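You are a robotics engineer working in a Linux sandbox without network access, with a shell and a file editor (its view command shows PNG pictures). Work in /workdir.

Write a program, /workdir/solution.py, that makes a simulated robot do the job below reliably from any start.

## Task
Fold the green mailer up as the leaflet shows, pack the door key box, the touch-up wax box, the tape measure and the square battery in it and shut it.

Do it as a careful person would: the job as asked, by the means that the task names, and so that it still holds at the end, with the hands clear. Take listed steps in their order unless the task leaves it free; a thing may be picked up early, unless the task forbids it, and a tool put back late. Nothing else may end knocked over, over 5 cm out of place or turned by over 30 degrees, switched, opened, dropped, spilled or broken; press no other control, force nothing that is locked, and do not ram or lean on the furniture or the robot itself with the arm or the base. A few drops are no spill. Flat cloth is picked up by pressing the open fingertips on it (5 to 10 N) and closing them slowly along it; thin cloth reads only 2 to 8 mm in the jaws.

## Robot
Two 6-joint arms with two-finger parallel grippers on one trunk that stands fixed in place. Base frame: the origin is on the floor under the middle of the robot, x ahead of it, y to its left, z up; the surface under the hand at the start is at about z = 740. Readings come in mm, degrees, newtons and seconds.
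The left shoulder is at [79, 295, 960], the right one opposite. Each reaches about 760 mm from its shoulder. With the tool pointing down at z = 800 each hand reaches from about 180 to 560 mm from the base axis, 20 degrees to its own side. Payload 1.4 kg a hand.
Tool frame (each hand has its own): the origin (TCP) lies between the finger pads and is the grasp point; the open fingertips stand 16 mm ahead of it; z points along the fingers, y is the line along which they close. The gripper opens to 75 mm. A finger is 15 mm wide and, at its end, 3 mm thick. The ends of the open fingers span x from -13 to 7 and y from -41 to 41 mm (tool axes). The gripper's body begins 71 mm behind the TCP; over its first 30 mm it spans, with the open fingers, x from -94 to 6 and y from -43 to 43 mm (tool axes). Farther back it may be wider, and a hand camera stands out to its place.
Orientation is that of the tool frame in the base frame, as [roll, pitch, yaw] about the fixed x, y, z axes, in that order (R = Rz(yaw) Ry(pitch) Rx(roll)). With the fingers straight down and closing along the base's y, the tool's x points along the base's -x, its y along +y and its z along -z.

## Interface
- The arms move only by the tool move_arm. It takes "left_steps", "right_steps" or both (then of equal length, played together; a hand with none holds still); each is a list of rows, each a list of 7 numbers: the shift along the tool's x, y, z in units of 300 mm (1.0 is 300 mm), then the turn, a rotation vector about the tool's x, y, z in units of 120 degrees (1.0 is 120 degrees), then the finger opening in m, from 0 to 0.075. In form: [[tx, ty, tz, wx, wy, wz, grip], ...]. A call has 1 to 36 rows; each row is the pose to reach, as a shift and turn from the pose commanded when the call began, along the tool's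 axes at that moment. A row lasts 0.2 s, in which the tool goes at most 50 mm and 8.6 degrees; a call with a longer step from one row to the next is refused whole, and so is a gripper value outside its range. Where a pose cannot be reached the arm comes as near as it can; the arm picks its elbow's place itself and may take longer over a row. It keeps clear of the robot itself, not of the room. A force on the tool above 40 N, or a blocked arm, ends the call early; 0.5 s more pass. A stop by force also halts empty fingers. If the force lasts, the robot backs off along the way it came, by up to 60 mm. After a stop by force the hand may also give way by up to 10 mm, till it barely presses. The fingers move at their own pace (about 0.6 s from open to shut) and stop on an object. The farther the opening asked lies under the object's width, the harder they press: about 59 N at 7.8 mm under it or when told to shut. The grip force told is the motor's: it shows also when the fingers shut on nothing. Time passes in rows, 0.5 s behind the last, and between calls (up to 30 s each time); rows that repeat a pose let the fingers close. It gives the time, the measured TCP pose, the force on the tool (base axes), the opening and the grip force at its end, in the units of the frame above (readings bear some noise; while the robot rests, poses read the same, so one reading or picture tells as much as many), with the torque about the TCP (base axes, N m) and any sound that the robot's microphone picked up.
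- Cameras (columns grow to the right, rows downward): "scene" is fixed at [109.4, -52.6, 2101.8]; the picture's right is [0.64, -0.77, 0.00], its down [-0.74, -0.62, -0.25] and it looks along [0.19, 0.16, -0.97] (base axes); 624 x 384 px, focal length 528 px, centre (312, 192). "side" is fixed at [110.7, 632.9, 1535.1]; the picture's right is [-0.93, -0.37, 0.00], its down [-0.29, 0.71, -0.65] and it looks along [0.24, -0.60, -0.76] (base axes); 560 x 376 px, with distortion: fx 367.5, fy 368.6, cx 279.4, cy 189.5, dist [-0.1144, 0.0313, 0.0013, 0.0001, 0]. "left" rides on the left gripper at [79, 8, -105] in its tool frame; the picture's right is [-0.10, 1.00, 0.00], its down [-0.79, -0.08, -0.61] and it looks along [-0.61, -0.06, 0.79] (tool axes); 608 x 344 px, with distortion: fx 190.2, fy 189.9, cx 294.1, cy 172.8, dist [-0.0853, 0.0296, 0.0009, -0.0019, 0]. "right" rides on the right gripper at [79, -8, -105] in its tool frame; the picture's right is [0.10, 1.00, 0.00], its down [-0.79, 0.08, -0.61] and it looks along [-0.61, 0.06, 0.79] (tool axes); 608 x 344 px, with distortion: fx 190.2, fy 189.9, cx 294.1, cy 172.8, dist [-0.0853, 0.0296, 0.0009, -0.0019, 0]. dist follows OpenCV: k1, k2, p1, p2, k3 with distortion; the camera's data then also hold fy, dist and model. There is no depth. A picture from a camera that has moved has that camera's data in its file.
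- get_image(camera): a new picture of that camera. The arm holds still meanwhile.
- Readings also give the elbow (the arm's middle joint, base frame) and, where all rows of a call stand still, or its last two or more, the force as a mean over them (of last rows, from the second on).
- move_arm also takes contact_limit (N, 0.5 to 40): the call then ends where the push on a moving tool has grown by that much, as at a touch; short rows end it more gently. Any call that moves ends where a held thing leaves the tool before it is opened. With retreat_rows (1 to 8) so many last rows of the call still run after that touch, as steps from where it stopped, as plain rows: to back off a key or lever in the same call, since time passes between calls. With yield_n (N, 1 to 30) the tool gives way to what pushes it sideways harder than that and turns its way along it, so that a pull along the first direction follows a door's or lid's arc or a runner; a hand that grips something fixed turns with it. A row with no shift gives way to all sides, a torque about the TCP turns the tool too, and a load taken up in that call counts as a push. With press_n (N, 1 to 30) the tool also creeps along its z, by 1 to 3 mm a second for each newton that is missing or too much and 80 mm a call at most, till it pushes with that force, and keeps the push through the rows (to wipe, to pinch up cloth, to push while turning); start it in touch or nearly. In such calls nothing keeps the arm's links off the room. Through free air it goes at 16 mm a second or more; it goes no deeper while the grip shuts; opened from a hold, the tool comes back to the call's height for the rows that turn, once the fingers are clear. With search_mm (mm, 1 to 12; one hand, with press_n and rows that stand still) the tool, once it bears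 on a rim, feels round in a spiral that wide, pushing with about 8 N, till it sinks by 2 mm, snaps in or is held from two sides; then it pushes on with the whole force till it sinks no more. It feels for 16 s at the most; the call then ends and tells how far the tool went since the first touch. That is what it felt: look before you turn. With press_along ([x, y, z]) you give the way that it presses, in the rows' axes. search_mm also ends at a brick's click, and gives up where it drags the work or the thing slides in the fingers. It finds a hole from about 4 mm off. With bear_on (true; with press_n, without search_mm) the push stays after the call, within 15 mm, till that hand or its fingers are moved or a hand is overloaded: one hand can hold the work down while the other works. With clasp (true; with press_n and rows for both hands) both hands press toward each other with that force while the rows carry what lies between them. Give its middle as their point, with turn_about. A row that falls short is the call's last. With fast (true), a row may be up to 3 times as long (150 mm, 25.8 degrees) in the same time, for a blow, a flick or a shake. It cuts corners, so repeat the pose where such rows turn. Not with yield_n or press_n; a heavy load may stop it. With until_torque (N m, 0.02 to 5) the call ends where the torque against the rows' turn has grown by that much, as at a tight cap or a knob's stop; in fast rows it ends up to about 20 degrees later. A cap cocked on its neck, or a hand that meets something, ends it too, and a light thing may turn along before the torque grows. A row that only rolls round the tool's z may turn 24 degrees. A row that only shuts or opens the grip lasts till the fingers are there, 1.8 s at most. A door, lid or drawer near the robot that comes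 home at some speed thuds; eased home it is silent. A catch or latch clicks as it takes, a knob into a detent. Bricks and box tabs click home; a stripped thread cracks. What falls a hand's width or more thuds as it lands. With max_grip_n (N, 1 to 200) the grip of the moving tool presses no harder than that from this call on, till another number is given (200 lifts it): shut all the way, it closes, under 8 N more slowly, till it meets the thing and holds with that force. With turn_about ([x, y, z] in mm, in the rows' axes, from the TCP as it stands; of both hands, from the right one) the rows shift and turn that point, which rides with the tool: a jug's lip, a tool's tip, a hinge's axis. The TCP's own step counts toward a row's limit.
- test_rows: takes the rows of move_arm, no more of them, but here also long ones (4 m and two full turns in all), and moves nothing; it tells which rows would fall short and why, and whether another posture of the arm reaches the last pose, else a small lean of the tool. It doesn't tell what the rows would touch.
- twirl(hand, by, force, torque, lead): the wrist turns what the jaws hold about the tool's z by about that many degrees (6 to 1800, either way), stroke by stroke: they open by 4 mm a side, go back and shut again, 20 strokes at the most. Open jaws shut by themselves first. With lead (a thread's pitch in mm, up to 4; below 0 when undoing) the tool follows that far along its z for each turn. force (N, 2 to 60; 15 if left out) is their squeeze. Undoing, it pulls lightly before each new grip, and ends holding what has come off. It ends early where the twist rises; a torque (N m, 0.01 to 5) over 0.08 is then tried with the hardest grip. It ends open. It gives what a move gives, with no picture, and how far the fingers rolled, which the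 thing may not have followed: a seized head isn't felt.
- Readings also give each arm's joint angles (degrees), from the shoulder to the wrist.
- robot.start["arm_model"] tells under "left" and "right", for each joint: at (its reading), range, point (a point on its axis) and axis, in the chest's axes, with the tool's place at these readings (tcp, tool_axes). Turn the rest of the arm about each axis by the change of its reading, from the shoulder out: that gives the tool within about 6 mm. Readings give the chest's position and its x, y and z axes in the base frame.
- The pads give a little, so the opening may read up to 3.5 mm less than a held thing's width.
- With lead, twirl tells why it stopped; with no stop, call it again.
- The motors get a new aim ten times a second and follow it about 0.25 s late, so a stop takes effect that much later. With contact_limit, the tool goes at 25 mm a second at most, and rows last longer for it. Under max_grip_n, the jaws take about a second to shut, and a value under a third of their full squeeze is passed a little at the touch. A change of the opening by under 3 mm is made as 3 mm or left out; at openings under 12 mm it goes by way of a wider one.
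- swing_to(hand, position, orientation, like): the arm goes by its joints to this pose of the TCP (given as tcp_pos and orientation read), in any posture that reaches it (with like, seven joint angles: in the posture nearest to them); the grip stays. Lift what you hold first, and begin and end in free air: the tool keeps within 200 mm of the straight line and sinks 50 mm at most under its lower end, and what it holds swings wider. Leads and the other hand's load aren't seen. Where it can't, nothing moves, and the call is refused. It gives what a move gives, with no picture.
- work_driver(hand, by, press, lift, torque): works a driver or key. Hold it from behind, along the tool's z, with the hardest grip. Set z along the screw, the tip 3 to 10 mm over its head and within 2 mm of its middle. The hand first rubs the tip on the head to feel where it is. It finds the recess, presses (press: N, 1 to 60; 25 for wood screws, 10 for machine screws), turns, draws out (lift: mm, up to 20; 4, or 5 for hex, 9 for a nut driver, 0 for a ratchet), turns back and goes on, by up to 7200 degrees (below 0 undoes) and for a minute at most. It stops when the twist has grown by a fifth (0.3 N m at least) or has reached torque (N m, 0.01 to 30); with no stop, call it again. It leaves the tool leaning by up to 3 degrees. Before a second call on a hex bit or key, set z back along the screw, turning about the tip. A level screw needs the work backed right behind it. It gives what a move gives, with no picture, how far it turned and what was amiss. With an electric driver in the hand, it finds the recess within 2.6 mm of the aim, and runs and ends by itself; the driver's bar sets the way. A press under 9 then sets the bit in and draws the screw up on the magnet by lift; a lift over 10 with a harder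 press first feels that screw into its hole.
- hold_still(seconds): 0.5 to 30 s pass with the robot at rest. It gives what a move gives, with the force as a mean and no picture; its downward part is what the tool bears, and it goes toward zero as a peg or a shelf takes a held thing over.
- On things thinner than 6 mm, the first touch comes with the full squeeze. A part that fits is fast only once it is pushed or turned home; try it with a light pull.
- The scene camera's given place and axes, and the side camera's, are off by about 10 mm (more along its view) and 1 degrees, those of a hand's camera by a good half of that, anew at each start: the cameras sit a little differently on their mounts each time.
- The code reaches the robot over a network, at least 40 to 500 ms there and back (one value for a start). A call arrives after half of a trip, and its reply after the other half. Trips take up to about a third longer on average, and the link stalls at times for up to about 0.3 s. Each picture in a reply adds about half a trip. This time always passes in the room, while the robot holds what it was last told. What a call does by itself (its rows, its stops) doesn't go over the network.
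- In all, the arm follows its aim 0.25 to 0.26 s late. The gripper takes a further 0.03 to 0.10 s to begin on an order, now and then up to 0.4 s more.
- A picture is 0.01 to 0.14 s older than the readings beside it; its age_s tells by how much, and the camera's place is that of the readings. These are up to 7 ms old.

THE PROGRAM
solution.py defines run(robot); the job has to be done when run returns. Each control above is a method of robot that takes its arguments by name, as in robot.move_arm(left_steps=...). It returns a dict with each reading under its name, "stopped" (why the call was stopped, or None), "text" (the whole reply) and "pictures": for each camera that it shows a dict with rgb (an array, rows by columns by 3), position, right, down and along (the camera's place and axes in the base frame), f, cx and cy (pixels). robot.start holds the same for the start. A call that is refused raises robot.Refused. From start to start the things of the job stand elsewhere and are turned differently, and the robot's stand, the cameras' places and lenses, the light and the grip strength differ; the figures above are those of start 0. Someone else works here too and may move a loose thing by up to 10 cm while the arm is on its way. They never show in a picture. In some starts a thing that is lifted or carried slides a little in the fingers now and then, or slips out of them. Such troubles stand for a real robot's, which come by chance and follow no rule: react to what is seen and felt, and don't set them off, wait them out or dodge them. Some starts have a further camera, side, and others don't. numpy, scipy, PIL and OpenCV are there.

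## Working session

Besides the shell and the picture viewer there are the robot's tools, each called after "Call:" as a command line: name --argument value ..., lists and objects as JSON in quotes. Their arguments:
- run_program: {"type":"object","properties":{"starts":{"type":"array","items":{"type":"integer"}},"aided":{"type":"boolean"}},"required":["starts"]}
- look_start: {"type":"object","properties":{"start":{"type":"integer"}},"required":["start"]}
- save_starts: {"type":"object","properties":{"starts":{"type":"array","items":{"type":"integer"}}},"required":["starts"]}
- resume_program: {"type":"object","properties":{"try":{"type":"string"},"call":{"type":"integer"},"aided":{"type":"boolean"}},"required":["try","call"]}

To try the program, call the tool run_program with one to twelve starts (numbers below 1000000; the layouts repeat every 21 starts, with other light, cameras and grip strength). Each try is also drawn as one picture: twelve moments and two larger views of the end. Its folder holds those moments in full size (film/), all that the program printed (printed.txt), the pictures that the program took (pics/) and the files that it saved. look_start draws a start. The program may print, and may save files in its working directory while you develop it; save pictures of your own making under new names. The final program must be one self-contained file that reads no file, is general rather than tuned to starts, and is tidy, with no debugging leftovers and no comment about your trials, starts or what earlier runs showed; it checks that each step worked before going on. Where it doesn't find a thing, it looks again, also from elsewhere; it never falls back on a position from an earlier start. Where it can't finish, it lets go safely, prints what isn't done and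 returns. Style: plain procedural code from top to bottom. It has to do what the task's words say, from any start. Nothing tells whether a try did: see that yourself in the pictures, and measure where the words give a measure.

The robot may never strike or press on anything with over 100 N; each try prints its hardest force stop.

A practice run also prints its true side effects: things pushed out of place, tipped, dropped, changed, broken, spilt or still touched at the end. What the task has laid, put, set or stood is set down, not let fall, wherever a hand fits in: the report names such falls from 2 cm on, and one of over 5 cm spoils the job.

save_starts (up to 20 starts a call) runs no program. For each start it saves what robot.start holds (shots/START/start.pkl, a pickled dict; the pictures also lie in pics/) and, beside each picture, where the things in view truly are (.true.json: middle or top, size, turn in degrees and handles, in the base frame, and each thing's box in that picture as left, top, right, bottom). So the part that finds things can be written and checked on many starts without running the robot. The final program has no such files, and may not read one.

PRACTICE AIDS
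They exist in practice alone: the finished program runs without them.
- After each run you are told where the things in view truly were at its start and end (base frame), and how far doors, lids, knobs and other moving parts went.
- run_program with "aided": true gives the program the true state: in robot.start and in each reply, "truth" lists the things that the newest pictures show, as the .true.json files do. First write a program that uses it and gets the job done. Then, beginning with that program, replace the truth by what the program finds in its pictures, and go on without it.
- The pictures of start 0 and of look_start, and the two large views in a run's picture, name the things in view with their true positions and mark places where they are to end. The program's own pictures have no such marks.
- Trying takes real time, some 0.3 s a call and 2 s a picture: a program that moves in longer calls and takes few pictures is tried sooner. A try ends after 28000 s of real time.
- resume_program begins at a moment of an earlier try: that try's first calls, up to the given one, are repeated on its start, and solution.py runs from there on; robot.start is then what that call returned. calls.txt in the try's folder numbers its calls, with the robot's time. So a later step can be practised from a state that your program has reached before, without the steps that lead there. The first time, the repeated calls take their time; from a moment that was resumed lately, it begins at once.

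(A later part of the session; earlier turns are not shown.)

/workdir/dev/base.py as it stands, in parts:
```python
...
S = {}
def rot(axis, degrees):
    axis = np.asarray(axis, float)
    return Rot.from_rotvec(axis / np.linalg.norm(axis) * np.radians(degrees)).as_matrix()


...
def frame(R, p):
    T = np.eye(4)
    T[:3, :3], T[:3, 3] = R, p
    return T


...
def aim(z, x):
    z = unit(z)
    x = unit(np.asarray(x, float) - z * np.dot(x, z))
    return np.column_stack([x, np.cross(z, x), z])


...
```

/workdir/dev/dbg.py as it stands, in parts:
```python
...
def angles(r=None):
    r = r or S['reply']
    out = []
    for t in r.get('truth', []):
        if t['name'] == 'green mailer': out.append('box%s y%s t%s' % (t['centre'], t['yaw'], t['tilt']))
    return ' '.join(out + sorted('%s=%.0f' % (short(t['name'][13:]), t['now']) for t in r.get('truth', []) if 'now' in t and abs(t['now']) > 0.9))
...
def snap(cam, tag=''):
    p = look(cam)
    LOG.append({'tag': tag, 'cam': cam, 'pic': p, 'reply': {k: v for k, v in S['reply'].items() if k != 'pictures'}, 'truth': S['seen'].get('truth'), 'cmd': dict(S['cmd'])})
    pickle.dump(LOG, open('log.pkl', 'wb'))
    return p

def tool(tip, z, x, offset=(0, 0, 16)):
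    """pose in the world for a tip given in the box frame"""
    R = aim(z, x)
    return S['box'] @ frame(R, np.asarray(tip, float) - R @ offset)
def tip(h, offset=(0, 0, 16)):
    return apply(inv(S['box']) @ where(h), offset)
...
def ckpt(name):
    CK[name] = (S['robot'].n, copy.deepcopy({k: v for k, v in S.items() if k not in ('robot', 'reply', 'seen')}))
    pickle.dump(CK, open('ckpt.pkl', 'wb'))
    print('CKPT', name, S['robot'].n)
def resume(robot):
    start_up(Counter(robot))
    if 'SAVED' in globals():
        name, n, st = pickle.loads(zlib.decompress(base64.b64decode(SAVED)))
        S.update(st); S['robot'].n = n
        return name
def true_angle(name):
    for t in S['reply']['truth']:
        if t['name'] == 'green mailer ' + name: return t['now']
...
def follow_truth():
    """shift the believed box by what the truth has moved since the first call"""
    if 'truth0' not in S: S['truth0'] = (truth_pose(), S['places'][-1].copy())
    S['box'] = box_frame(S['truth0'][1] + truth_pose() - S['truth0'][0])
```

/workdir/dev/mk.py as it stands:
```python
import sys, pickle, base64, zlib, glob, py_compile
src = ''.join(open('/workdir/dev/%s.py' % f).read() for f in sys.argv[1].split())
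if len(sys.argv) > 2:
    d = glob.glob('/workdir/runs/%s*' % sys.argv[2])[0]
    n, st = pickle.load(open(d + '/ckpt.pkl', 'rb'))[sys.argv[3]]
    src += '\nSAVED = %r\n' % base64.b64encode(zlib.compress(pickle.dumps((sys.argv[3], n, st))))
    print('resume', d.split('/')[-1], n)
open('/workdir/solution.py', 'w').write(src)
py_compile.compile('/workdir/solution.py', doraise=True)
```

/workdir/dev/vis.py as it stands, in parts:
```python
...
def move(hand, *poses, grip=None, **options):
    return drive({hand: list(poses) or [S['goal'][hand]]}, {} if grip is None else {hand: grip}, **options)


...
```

Call:
resume_program --try "009_start13" --call 21 --aided true

```text
start 13: the program ran to its end; ended at 89 s after 27 calls; force stops 0; side effects: none; picture: runs/011_start13/film.png
truly, at the start (base frame, mm): green mailer middle [422.0, -1.0, 741.0], turned -81.0 degrees; door key box middle [590.0, 307.0, 748.0], turned 7.0 degrees; green mailer inside top [426.0, -1.0, 743.0], turned -81.0 degrees; touch-up wax box middle [395.0, 419.0, 748.0], turned -72.0 degrees; tape measure middle [575.0, -184.0, 748.0], turned 52.0 degrees; square battery middle [389.0, -312.0, 748.0], turned 158.0 degrees; green mailer right front ear middle [358.0, -121.0, 741.0], turned to -0.0 degrees (shut 90.0, open 0.0); green mailer right wall top middle [445.0, -150.0, 741.0], turned to 0.0 degrees (shut 90.0, open 0.0); green mailer right outer wall middle [440.0, -118.0, 741.0], turned to -0.0 degrees (shut 90.0, open 0.0); green mailer right inner wall middle [450.0, -181.0, 741.0], turned to 0.0 degrees (shut 90.0, open 0.0); green mailer front wall middle [341.0, -14.0, 741.0], turned to 0.0 degrees (shut 90.0, open 0.0); green mailer right back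 ear middle [519.0, -97.0, 741.0], turned to 0.0 degrees (shut 90.0, open 0.0); green mailer back wall middle [505.0, 11.0, 741.0], turned to -0.0 degrees (shut 90.0, open 0.0); green mailer right lid wing middle [600.0, -74.0, 741.0], turned to 0.0 degrees (shut 90.0, open 0.0); green mailer left front ear middle [325.0, 94.0, 741.0], turned to -0.0 degrees (shut 90.0, open 0.0); green mailer left outer wall middle [405.0, 115.0, 741.0], turned to -0.0 degrees (shut 90.0, open 0.0)
truly, at the end (base frame, mm): green mailer middle [398.0, -9.0, 742.0], turned -80.0 degrees; door key box middle [590.0, 307.0, 748.0], turned 7.0 degrees; green mailer inside top [402.0, -9.0, 743.0], turned -80.0 degrees; touch-up wax box middle [395.0, 419.0, 748.0], turned -72.0 degrees; tape measure middle [575.0, -184.0, 748.0], turned 52.0 degrees; square battery middle [389.0, -312.0, 748.0], turned 158.0 degrees; green mailer front wall middle [317.0, -24.0, 742.0], turned to 0.1 degrees (shut 90.0, open 0.0); green mailer left front ear middle [299.0, 83.0, 742.0], turned to 0.0 degrees (shut 90.0, open 0.0); green mailer left outer wall middle [378.0, 106.0, 742.0], turned to 0.0 degrees (shut 90.0, open 0.0); green mailer left wall top middle [372.0, 138.0, 742.0], turned to -0.0 degrees (shut 90.0, open 0.0); green mailer right inner wall middle [430.0, -188.0, 742.0], turned to -0.0 degrees (shut 90.0, open 0.0); green mailer right wall top middle [425.0, -157.0, 742.0], turned to -0.0 degrees (shut 90.0, open 0.0); green mailer back wall middle [480.0, 5.0, 742.0], turned to -0.0 degrees (shut 90.0, open 0.0); green mailer right front ear middle [337.0, -131.0, 742.0], turned to 0.2 degrees (shut 90.0, open 0.0); green mailer left inner wall middle [367.0, 169.0, 742.0],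 turned to -0.0 degrees (shut 90.0, open 0.0); green mailer left back ear middle [460.0, 112.0, 742.0], turned to 0.0 degrees (shut 90.0, open 0.0)
truly, parts that move: green mailer right front ear turns from 90 (shut) to 0 (open) degrees: -0 at the start, -0 to 0.2 on the way, 0.2 at the end; green mailer right wall top turns from 90 (shut) to 0 (open) degrees: 0 at the start, 0 to 0 on the way, -0 at the end; green mailer right outer wall turns from 90 (shut) to 0 (open) degrees: -0 at the start, -0 to 0.1 on the way, 0.1 at the end; green mailer right inner wall turns from 90 (shut) to 0 (open) degrees: 0 at the start, 0 to 0 on the way, -0 at the end; green mailer front wall turns from 90 (shut) to 0 (open) degrees: 0 at the start, 0 to 10.6 on the way, 0.1 at the end; green mailer right back ear turns from 90 (shut) to 0 (open) degrees: 0 at the start, 0 to 0 on the way, 0 at the end; green mailer back wall turns from 90 (shut) to 0 (open) degrees: -0 at the start, -0 to 0.1 on the way, -0 at the end; green mailer right lid wing turns from 90 (shut) to 0 (open) degrees: 0 at the start, 0 to 0 on the way, 0 at the end
-1.5 -20 3
   tips [-41.    3.3] [-115.8    0.8] w 74.9 0.0 F [-3.6 -3.6 14.6] box[422.0, -1.0, 741.0] y-81.0 t0
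   tips [-41.7   3.4] [-113.9    0.8] w 72.3 3.1 F [-3.6 -3.7 13.2] box[422.0, -2.0, 741.0] y-81.0 t0
   tips [-45.4   3.5] [-111.     5.5] w 65.6 2.9 F [-5.1 -6.7 10.8] box[423.0, -2.0, 741.0] y-81.0 t0 FW=4
   tips [-46.    3.7] [-93.3   9.7] w 47.7 0.0 F [-2.7 -3.  10.4] box[421.0, -2.0, 741.0] y-81.0 t0
-1.5 -25 6
   tips [-38.8   3.2] [-113.     0.5] w 74.2 0.1 F [-3.1 -4.5 15.8] box[419.0, -3.0, 741.0] y-81.0 t0
   tips [-38.9   3. ] [-111.4    0.5] w 72.6 6.1 F [-5.5 -4.5 15.4] box[418.0, -3.0, 741.0] y-81.0 t0
   tips [-38.6   3.1] [-111.2    3.9] w 72.6 5.6 F [-5.1 -6.8 11.7] box[418.0, -3.0, 741.0] y-81.0 t0 FW=3
   tips [-38.3   3.3] [-110.2   10.9] w 72.3 4.5 F [-3.5 -6.1 12.8] box[418.0, -3.0, 741.0] y-81.0 t0 FW=10
   tips [-39.1   3.8] [-95.7  17.4] w 58.2 0.3 F [-3.1 -3.9 11.1] box[416.0, -4.0, 741.0] y-81.0 t0
   tips [-41.9   4.6] [-65.9  15. ] w 26.2 0.1 F [-4.3 -2.9  8.7] box[410.0, -6.0, 741.0] y-81.0 t0
-2.5 -25 6
   tips [-38.1   3.4] [-113.     0.5] w 74.9 0.0 F [-3.3 -0.3 18.6] box[406.0, -7.0, 741.0] y-80.0 t0
   tips [-40.1   3.1] [-110.8    0.4] w 70.7 6.8 F [-2.1 -3.9 18.3] box[406.0, -7.0, 741.0] y-80.0 t0
   tips [-40.8   2.9] [-111.4    4.5] w 70.7 5.9 F [-4.5 -6.8 14.5] box[406.0, -7.0, 741.0] y-80.0 t0 FW=4
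   tips [-40.3   3.3] [-110.2   11.1] w 70.4 4.3 F [-4.6 -6.6 13.4] box[406.0, -7.0, 741.0] y-80.0 t0 FW=11
   tips [-42.5   3.9] [-87.9  14.8] w 46.7 0.1 F [-1.8 -2.  11.1] box[403.0, -8.0, 741.0] y-80.0 t0
CKPT up 46
   tips [-23.2  25.4] [-95.5  45. ] w 74.9 0.1 F [ 5.7  5.5 -2.1] box[398.0, -9.0, 742.0] y-80.0 t0
   tips [-23.   25.6] [-95.3  45.2] w 74.9 0.1 F [ 6.1  4.4 -1.3] box[398.0, -9.0, 742.0] y-80.0 t0
```

```bash
cd /workdir; cat > dev/e5.py <<'E'

def run(robot):
    resume(robot)
    follow_truth()
    move('right', tool([45, 0, 30], [-0.4, 0, -1], [0, -1, 0]), tool([200, 0, 120], [-0.4, 0, -1], [0, -1, 0]))
    def pose(a, w, z, va=-41):
        R = rot(X, -a) @ aim([0, 0, -1], [-1, 0, 0])
        s = np.sign(R[1, 1])
        return S['box'] @ frame(R, np.array([-40, va, z]) - R @ [0, s * w / 2, 13.5])
    def both():
        follow_truth()
        w = S['reply']['left_gripper_width']
        print('   tips', tip('left', (0, w / 2, 13.5))[1:], tip('left', (0, -w / 2, 13.5))[1:], 'w', w, S['reply']['left_grasp_force'], 'F', np.array(S['reply']['left_ft_force']) @ S['box'][:3, :3], angles(), S['reply']['stopped'] or '')
    for roll, depth, g in ((-2.5, -38, 12), (-2.5, -45, 18)):
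        print(roll, depth, g)
        move('left', pose(roll, 75, 30), pose(roll, 75, 10), grip=75, max_grip_n=200, rest=1)
        move('left', pose(roll, 75, depth), rest=1, step=5); both()
        move('left', grip=0, max_grip_n=g, rest=3); both()
        for a in (5, 10, 15, 20, 25, 30, 35, 40):
            move('left', pose(a, S['reply']['left_gripper_width'], depth), rest=0, turn=2); both()
            if true_angle('front wall') < 2: break
        snap('left')
        if true_angle('front wall') > 8: break
        move('left', pose(a, S['reply']['left_gripper_width'], 30))
    ckpt('up')
    move('left', grip=75, rest=3); both()
    S['reply'] = robot.hold_still(seconds=3); both()
E
python3 dev/mk.py "base cam model vis dbg e5" 009 held
```

```text
resume 009_start13 21
```

Call:
resume_program --try "009_start13" --call 21 --aided true

```text
start 13: the program ran to its end; ended at 91 s after 28 calls; force stops 2, the hardest at 44 N; side effects: welcome box front is still touched; picture: runs/012_start13/film.png
truly, at the start (base frame, mm): green mailer middle [422.0, -1.0, 741.0], turned -81.0 degrees; door key box middle [590.0, 307.0, 748.0], turned 7.0 degrees; green mailer inside top [426.0, -1.0, 743.0], turned -81.0 degrees; touch-up wax box middle [395.0, 419.0, 748.0], turned -72.0 degrees; tape measure middle [575.0, -184.0, 748.0], turned 52.0 degrees; square battery middle [389.0, -312.0, 748.0], turned 158.0 degrees; green mailer right front ear middle [358.0, -121.0, 741.0], turned to -0.0 degrees (shut 90.0, open 0.0); green mailer right wall top middle [445.0, -150.0, 741.0], turned to 0.0 degrees (shut 90.0, open 0.0); green mailer right outer wall middle [440.0, -118.0, 741.0], turned to -0.0 degrees (shut 90.0, open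 0.0); green mailer right inner wall middle [450.0, -181.0, 741.0], turned to 0.0 degrees (shut 90.0, open 0.0); green mailer front wall middle [341.0, -14.0, 741.0], turned to 0.0 degrees (shut 90.0, open 0.0); green mailer right back ear middle [519.0, -97.0, 741.0], turned to 0.0 degrees (shut 90.0, open 0.0); green mailer back wall middle [505.0, 11.0, 741.0], turned to -0.0 degrees (shut 90.0, open 0.0); green mailer right lid wing middle [600.0, -74.0, 741.0], turned to 0.0 degrees (shut 90.0, open 0.0); green mailer left front ear middle [325.0, 94.0, 741.0], turned to -0.0 degrees (shut 90.0, open 0.0); green mailer left outer wall middle [405.0, 115.0, 741.0], turned to -0.0 degrees (shut 90.0, open 0.0)
truly, at the end (base frame, mm): green mailer middle [395.0, 1.0, 742.0], turned -76.0 degrees; door key box middle [590.0, 307.0, 748.0], turned 7.0 degrees; green mailer inside top [399.0, 2.0, 743.0], turned -76.0 degrees; touch-up wax box middle [395.0, 419.0, 748.0], turned -72.0 degrees; tape measure middle [575.0, -184.0, 748.0], turned 52.0 degrees; square battery middle [389.0, -312.0, 748.0], turned 158.0 degrees; green mailer front wall middle [315.0, -19.0, 747.0], turned to 12.1 degrees (shut 90.0, open 0.0); green mailer left front ear middle [290.0, 87.0, 747.0], turned to 0.1 degrees (shut 90.0, open 0.0); green mailer left outer wall middle [366.0, 115.0, 742.0], turned to 0.6 degrees (shut 90.0, open 0.0); green mailer left wall top middle [359.0, 146.0, 742.0], turned to -0.0 degrees (shut 90.0, open 0.0); green mailer right inner wall middle [438.0, -176.0, 742.0], turned to -0.1 degrees (shut 90.0, open 0.0); green mailer right front ear middle [342.0, -124.0, 747.0], turned to -0.1 degrees (shut 90.0, open 0.0); green mailer right wall top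 middle [431.0, -145.0, 742.0], turned to -0.1 degrees (shut 90.0, open 0.0); green mailer back wall middle [475.0, 21.0, 742.0], turned to -0.2 degrees (shut 90.0, open 0.0); green mailer left inner wall middle [351.0, 177.0, 743.0], turned to -0.0 degrees (shut 90.0, open 0.0); green mailer left back ear middle [448.0, 126.0, 742.0], turned to 0.0 degrees (shut 90.0, open 0.0)
truly, parts that move: green mailer right front ear turns from 90 (shut) to 0 (open) degrees: -0 at the start, -0.1 to -0 on the way, -0.1 at the end; green mailer right wall top turns from 90 (shut) to 0 (open) degrees: 0 at the start, -0.1 to 0 on the way, -0.1 at the end; green mailer right outer wall turns from 90 (shut) to 0 (open) degrees: -0 at the start, -0 to 0.7 on the way, 0.7 at the end; green mailer right inner wall turns from 90 (shut) to 0 (open) degrees: 0 at the start, -0.1 to 0 on the way, -0.1 at the end; green mailer front wall turns from 90 (shut) to 0 (open) degrees: 0 at the start, 0 to 36.3 on the way, 12.1 at the end; green mailer right back ear turns from 90 (shut) to 0 (open) degrees: 0 at the start, 0 to 0 on the way, 0 at the end; green mailer back wall turns from 90 (shut) to 0 (open) degrees: -0 at the start, -0.3 to -0 on the way, -0.2 at the end; green mailer right lid wing turns from 90 (shut) to 0 (open) degrees: 0 at the start, 0 to 0 on the way, 0 at the end
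w 74.9 0.1 F [-3.8 -2.7 23.5] box[422.0, -1.0, 741.0] y-81.0 t0 
   tips [-48.3   2.9] [-110.9    0.2] w 62.7 6.6 F [-1.7 -2.5 23.8] box[420.0, -2.0, 741.0] y-81.0 t0 
   tips [-49.5   2.6] [-110.     7.8] w 60.8 14.5 F [-3.7 -8.2 18.2] box[420.0, -2.0, 741.0] y-81.0 t0 FW=8 
   tips [-49.4   2.9] [-108.9   13.9] w 60.5 13.3 F [-3.6 -7.1 18.4] box[420.0, -2.0, 741.0] y-81.0 t0 FW=14 
   tips [-49.2   3. ] [-107.2   19.3] w 60.2 10.7 F [-3.8 -7.6 17.2] box[420.0, -2.0, 741.0] y-81.0 t0 FW=20 
   tips [-49.3   3.3] [-104.7   24.9] w 59.5 7.8 F [-3.1 -6.  15.7] box[420.0, -2.0, 741.0] y-81.0 t0 FW=25 
   tips [-54.3   3.8] [-89.6  21.3] w 39.4 0.1 F [-1.6 -1.6 12.8] box[420.0, -2.0, 742.0] y-81.0 t0 FW=8 
   tips [-55.4   3.4] [-68.5  11.6] w 15.4 0.0 F [-3.6 -3.5 12.1] box[417.0, -3.0, 742.0] y-81.0 t0 FW=7 
   tips [-54.3   3.9] [-54.3   3.9] w 0.0 0.1 F [ 0.3 -1.5 10.7] box[411.0, -4.0, 742.0] y-80.0 t0 FW=7 
   tips [-55.4   3.6] [-55.4   3.6] w 0.0 0.0 F [ 5.3  4.6 11.9] box[398.0, 5.0, 742.0] y-79.0 t0 FW=7 
-2.5 -45 18
   tips [-56.    1.6] [-130.1   -0.4] w 74.2 0.1 F [ -3.5 -13.1  30.7] box[398.0, 5.0, 744.0] y-79.0 t2 FW=4 
   tips [-56.5   1.5] [-111.1   -1.6] w 54.7 16.0 F [-0.4 -7.3 30.6] box[398.0, 5.0, 744.0] y-79.0 t3 FW=4 
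   tips [-55.8   2.2] [-110.     9.2] w 54.7 15.8 F [-1.8 -7.7 28.1] box[399.0, 5.0, 742.0] y-79.0 t0 FW=12 
   tips [-55.9   2.3] [-108.8   14.8] w 54.4 15.5 F [-1.9 -6.9 26. ] box[399.0, 5.0, 742.0] y-79.0 t0 FW=16 
   tips [-55.4   2.7] [-106.9   20.1] w 54.4 14.9 F [-2.5 -5.2 24.7] box[399.0, 5.0, 742.0] y-79.0 t0 FW=21 
   tips [-55.2   3. ] [-104.4   25.3] w 54.1 16.0 F [-2.1 -4.2 22.7] box[399.0, 5.0, 742.0] y-79.0 t0 FW=27 
   tips [-55.    3.3] [-102.2   29.7] w 54.1 16.0 F [-2.5 -4.9 21.5] box[399.0, 5.0, 742.0] y-79.0 t0 FW=31 
   tips [-54.4   3.6] [-98.7  34.2] w 53.8 15.2 F [-3.1 -4.  19.2] box[399.0, 5.0, 741.0] y-78.0 t0 FW=36 
   tips [-55.3   3.6] [-87.7  31.1] w 42.6 0.0 F [-3.1 -3.2 16.4] box[397.0, 5.0, 742.0] y-78.0 t0 FW=12 
   tips [-56.    3.4] [-56.    3.4] w 0.0 30.7 F [-11.9 -11.2  16.6] box[386.0, 4.0, 742.0] y-77.0 t0 FW=12 
CKPT up 47
   tips [-56.7   7. ] [-95.3  44.6] w 54.1 0.0 F [6.9 6.7 4. ] box[396.0, 1.0, 742.0] y-76.0 t0 FW=12 stopped in row 2 (left hand): the force on the tool passed its limit at 41 N (the readings are from after the stop); the commanded pose is now the measured one
   tips [-59.7   8.1] [-82.1  29. ] w 30.7 0.1 F [2.8 1.6 0.9] box[395.0, 1.0, 742.0] y-76.0 t0 FW=12
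```

```bash
cd /workdir; ls; ls dev runs; wc -l dev/*.py
```

```text
__pycache__
dev
pics
runs
shots
solution.py
start0
tmp
dev:
base.py
cam.py
dbg.py
e2.py
e3.py
e4.py
e5.py
e6.py
fit0.py
loc.py
mk.py
mk.sh
model.py
mont.py
vis.py

runs:
003_start2
004_start13
005_start13
005_start2
006_start13
006_start16
006_start2
006_start5
007_start13
008_start13
009_start13
010_start13
011_start13
012_start13
  131 dev/base.py
   26 dev/cam.py
   94 dev/dbg.py
   36 dev/e2.py
   14 dev/e3.py
   29 dev/e4.py
   27 dev/e5.py
   13 dev/e6.py
   42 dev/fit0.py
    8 dev/loc.py
    9 dev/mk.py
   59 dev/model.py
   13 dev/mont.py
  227 dev/vis.py
  728 total
```

```bash
cd /workdir/dev; cat base.py cam.py model.py
```

```text
import numpy as np
import cv2
from scipy.spatial.transform import Rotation as Rot

HANDS = ('left', 'right')
X, Y, Z = np.eye(3)
S = {}


def rot(axis, degrees):
    axis = np.asarray(axis, float)
    return Rot.from_rotvec(axis / np.linalg.norm(axis) * np.radians(degrees)).as_matrix()


def unit(v):
    v = np.asarray(v, float)
    return v / np.linalg.norm(v)


def frame(R, p):
    T = np.eye(4)
    T[:3, :3], T[:3, 3] = R, p
    return T


def inv(T):
    return frame(T[:3, :3].T, -T[:3, :3].T @ T[:3, 3])


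def apply(T, points):
    return np.asarray(points, float) @ T[:3, :3].T + T[:3, 3]


def turn_of(R):
    return Rot.from_matrix(R[:3, :3]).as_rotvec(degrees=True)


def aim(z, x):
    z = unit(z)
    x = unit(np.asarray(x, float) - z * np.dot(x, z))
    return np.column_stack([x, np.cross(z, x), z])


def joints_for(hand, T):
    side = 1 if hand == 'left' else -1
    R = T[:3, :3]
    w = T[:3, 3] - 166.3 * R[:, 2] - 44.0 * R[:, 0] - [60, 300 * side, 960]
    az = np.arctan2(w[1], w[0])
    c, s = np.cos(az), np.sin(az)
    L = np.array([[c, s, 0], [-s, c, 0], [0, 0, 1]]) @ R
    swing = np.arcsin(np.clip(L[1, 2], -1, 1))
    pitch = np.arctan2(-L[2, 2], L[0, 2])
    roll = np.arctan2(L[1, 0], L[1, 1])
    r = np.hypot(w[0], w[1]) - 20 - 74 * np.cos(pitch)
    h = w[2] + 74 * np.sin(pitch)
    d = np.hypot(r, h)
    bend = np.arccos(np.clip((d * d - 264.0 ** 2 - 252.2 ** 2) / (2 * 264.0 * 252.2), -1, 1))
    upper = np.arctan2(r, h) - np.arctan2(252.2 * np.sin(bend), 264.0 + 252.2 * np.cos(bend))
    q = np.degrees([-side * az, upper, bend, pitch - upper - bend, side * swing, -side * roll])
    q += [0, 0, 13.76, 76.24, 90, 0]
    margin = min(np.min(q - [-148, -88, 2, -88, 2, -118]), np.min([173, 118, 175, 88, 178, 118] - q), (508 - d) / 2)
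    return q, margin


def reading(hand):
    r = S['reply']
    return frame(Rot.from_euler('xyz', r[hand + '_orientation'], degrees=True).as_matrix(), r[hand + '_tcp_pos'])


def begin(robot):
    S['robot'], S['reply'] = robot, robot.start
    S['cmd'] = {h: reading(h) for h in HANDS}
    S['grip'] = {h: min(75.0, robot.start[h + '_gripper_width']) for h in HANDS}


def blend(A, B, s):
    w = Rot.from_matrix(A[:3, :3].T @ B[:3, :3]).as_rotvec()
    return frame(A[:3, :3] @ Rot.from_rotvec(w * s).as_matrix(), A[:3, 3] + s * (B[:3, 3] - A[:3, 3]))


def play(paths, grips=None, step=40.0, turn=8.0, rest=0, **options):
    """Move the hands through lists of commanded poses, both in step with each other."""
    grips = grips or {}
    hands = list(paths)
    last = {h: S['cmd'][h] for h in hands}
    rows = {h: [] for h in hands}
    for k in range(max(len(p) for p in paths.values())):
        goal = {h: paths[h][min(k, len(paths[h]) - 1)] for h in hands}
        n = max(max(np.linalg.norm(goal[h][:3, 3] - last[h][:3, 3]) / step,
                    np.linalg.norm(turn_of(inv(last[h]) @ goal[h])) / turn) for h in hands)
        n = max(1, int(np.ceil(n)))
        for h in hands:
            rows[h] += [blend(last[h], goal[h], (i + 1) / n) for i in range(n)]
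        last = goal
    for h in hands:
        rows[h] += [last[h]] * rest
        S['grip'][h] = grips.get(h, S['grip'][h])
    for first in range(0, len(rows[hands[0]]), 36):
        steps = {}
        for h in hands:
            moves = [inv(S['cmd'][h]) @ T for T in rows[h][first:first + 36]]
            steps[h + '_steps'] = [[*map(float, M[:3, 3] / 300), *map(float, turn_of(M) / 120), S['grip'][h] / 1000] for M in moves]
        S['reply'] = S['robot'].move_arm(**steps, **options)
        for h in hands:
            S['cmd'][h] = reading(h) if S['reply']['stopped'] else rows[h][first:first + 36][-1]
        if S['reply']['stopped']:
            break
    return S['reply']['stopped']


def go(hand, *poses, grip=None, **options):
    return play({hand: list(poses) or [S['cmd'][hand]]}, {} if grip is None else {hand: grip}, **options)


def look(camera):
    reply = S['robot'].get_image(camera=camera)
    S['seen'] = reply
    return reply['pictures'][camera]


def pose_for(hand, q):
    side = 1 if hand == 'left' else -1
    A = rot(Z, -side * q[0])
    upper, fore, wrist = rot(Y, q[1]), rot(Y, q[1] + q[2] - 90), rot(Y, q[1] + q[2] + q[3] - 90)
    R = A @ wrist @ rot(Z, side * (q[4] - 90)) @ rot(X, -side * q[5]) @ np.array([[0, 0, 1], [0, 1, 0], [-1, 0, 0]])
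    w = A @ (20 * X + upper @ [0, 0, 264.0] + fore @ [245.0, 0, 60.0] + wrist @ [74.0, 0, 0]) + [60, 300 * side, 960]
    return frame(R, w + 166.3 * R[:, 2] + 44.0 * R[:, 0])


def joint_reading(hand):
    return np.delete(S['reply'][hand + '_joint angles'], 2).astype(float)


def camera_frame(pic):
    along = unit(pic['along'])
    return frame(aim(along, pic['right']), pic['position'])


def project(pic, C, points):
    """Pixels and depths of points for a camera standing at the frame C."""
    q = (np.asarray(points, float) - C[:3, 3]) @ C[:3, :3]
    depth = q[..., 2]
    x, y = q[..., 0] / np.maximum(depth, 1.0), q[..., 1] / np.maximum(depth, 1.0)
    k1, k2, p1, p2, k3 = pic['dist'] if pic.get('dist') is not None else (0, 0, 0, 0, 0)
    r2 = np.minimum(x * x + y * y, 4.0)
    k = 1 + r2 * (k1 + r2 * (k2 + r2 * k3))
    xd = x * k + 2 * p1 * x * y + p2 * (r2 + 2 * x * x)
    yd = y * k + p1 * (r2 + 2 * y * y) + 2 * p2 * x * y
    return np.stack([pic['f'] * xd + pic['cx'] - 0.5, pic.get('fy', pic['f']) * yd + pic['cy'] - 0.5], -1), depth


def sample(image, pixels):
    shape = pixels.shape[:-1]
    flat = np.clip(pixels.reshape(-1, 2), -5, 5000).astype(np.float32)
    pad = np.resize(flat, (-(-len(flat) // 512) * 512, 2)).reshape(-1, 512, 2)
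    out = cv2.remap(image, pad, None, cv2.INTER_LINEAR, borderMode=cv2.BORDER_REPLICATE)
    return out.reshape(-1, *image.shape[2:])[:len(flat)].reshape(*shape, *image.shape[2:])


CARD = 2.9
TABLE = 740.0


def mirrored(points):
    return [(-u, v) for u, v in points[::-1]]


def flipped(points):
    return [(u, -v) for u, v in points[::-1]]


EAR = [(85, 57), (130, 57), (133, 60.5), (133, 95), (109, 108), (85, 110.5)]
WING = [(77, 113), (85, 115), (94, 119.5), (106, 130), (117, 144), (125, 159), (125, 192), (77, 209)]
TUCK = [(71.5, 216.5), (71.5, 250), (70, 257), (66, 263), (60, 267), (53, 268)]
FRONT = [(0, -100.5), (5.5, -102), (9.5, -106), (11, -111.5), (85, -111.5), (85, -54)]
BACK = [(85, 54), (85, 111.7)]
BASE = [(88.3, -54), (88.3, 54)]
LID = [(77, 111.7), (77, 216.5)]
PANELS = {'base': (None, None, None, BASE + mirrored(BASE)),
          'front': ('base', (0, -54), -X, FRONT + mirrored(FRONT)[:-1]),
          'back': ('base', (0, 54), X, BACK + mirrored(BACK)),
          'lid': ('back', (0, 111.7), X, LID + mirrored(LID)),
          'tuck': ('lid', (0, 216.5), X, TUCK + mirrored(TUCK))}
for name, parent, hinge, shape in (('front ear', 'front', 85, flipped(EAR)), ('back ear', 'back', 85, EAR), ('wing', 'lid', 77, WING),
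                                   ('outer', 'base', 88.3, [(88.3, -54.3), (146.3, -54.3), (146.3, 54.3), (88.3, 54.3)]),
                                   ('top', 'outer', 146.3, [(146.3, -51), (153.2, -51), (153.2, 51), (146.3, 51)]),
                                   ('inner', 'top', 153.2, [(153.2, -50.5), (207.5, -47.5), (207.5, 47.5), (153.2, 50.5)])):
    for side, word in ((1, 'right '), (-1, 'left ')):
        PANELS[word + name] = (parent if parent in PANELS else word + parent, (side * hinge, 0), -side * Y,
                               shape if side > 0 else mirrored(shape))


def panel_frames(folds):
    """Where each panel's flat coordinates come to lie in the box frame at these fold angles."""
    frames = {'base': np.eye(4)}
    for name, (parent, hinge, axis, _) in PANELS.items():
        if parent:
            R, pivot = rot(axis, folds.get(name, 0.0)), np.array([*hinge, CARD / 2])
            frames[name] = frames[parent] @ frame(R, pivot - R @ pivot)
    return frames


def edge_samples(spacing=4.0):
    """Points along the cut edges of the flat blank: panel, place and outward normal."""
    names, points, normals = [], [], []
    shapes = [np.array(p[3], np.float32) for p in PANELS.values()]
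    for name, shape in zip(PANELS, shapes):
        for a, b in zip(shape, np.roll(shape, -1, 0)):
            length = np.linalg.norm(b - a)
            normal = np.array([b[1] - a[1], a[0] - b[0]]) / length
            count = max(1, round(length / spacing))
            for s in (np.arange(count) + 0.5) / count:
                p = a + s * (b - a)
                if all(cv2.pointPolygonTest(other, tuple(map(float, p + normal)), False) < 0 for other in shapes):
                    names.append(name), points.append([*p, 0]), normals.append([*normal, 0])
    return np.array(names), np.array(points), np.array(normals)
```

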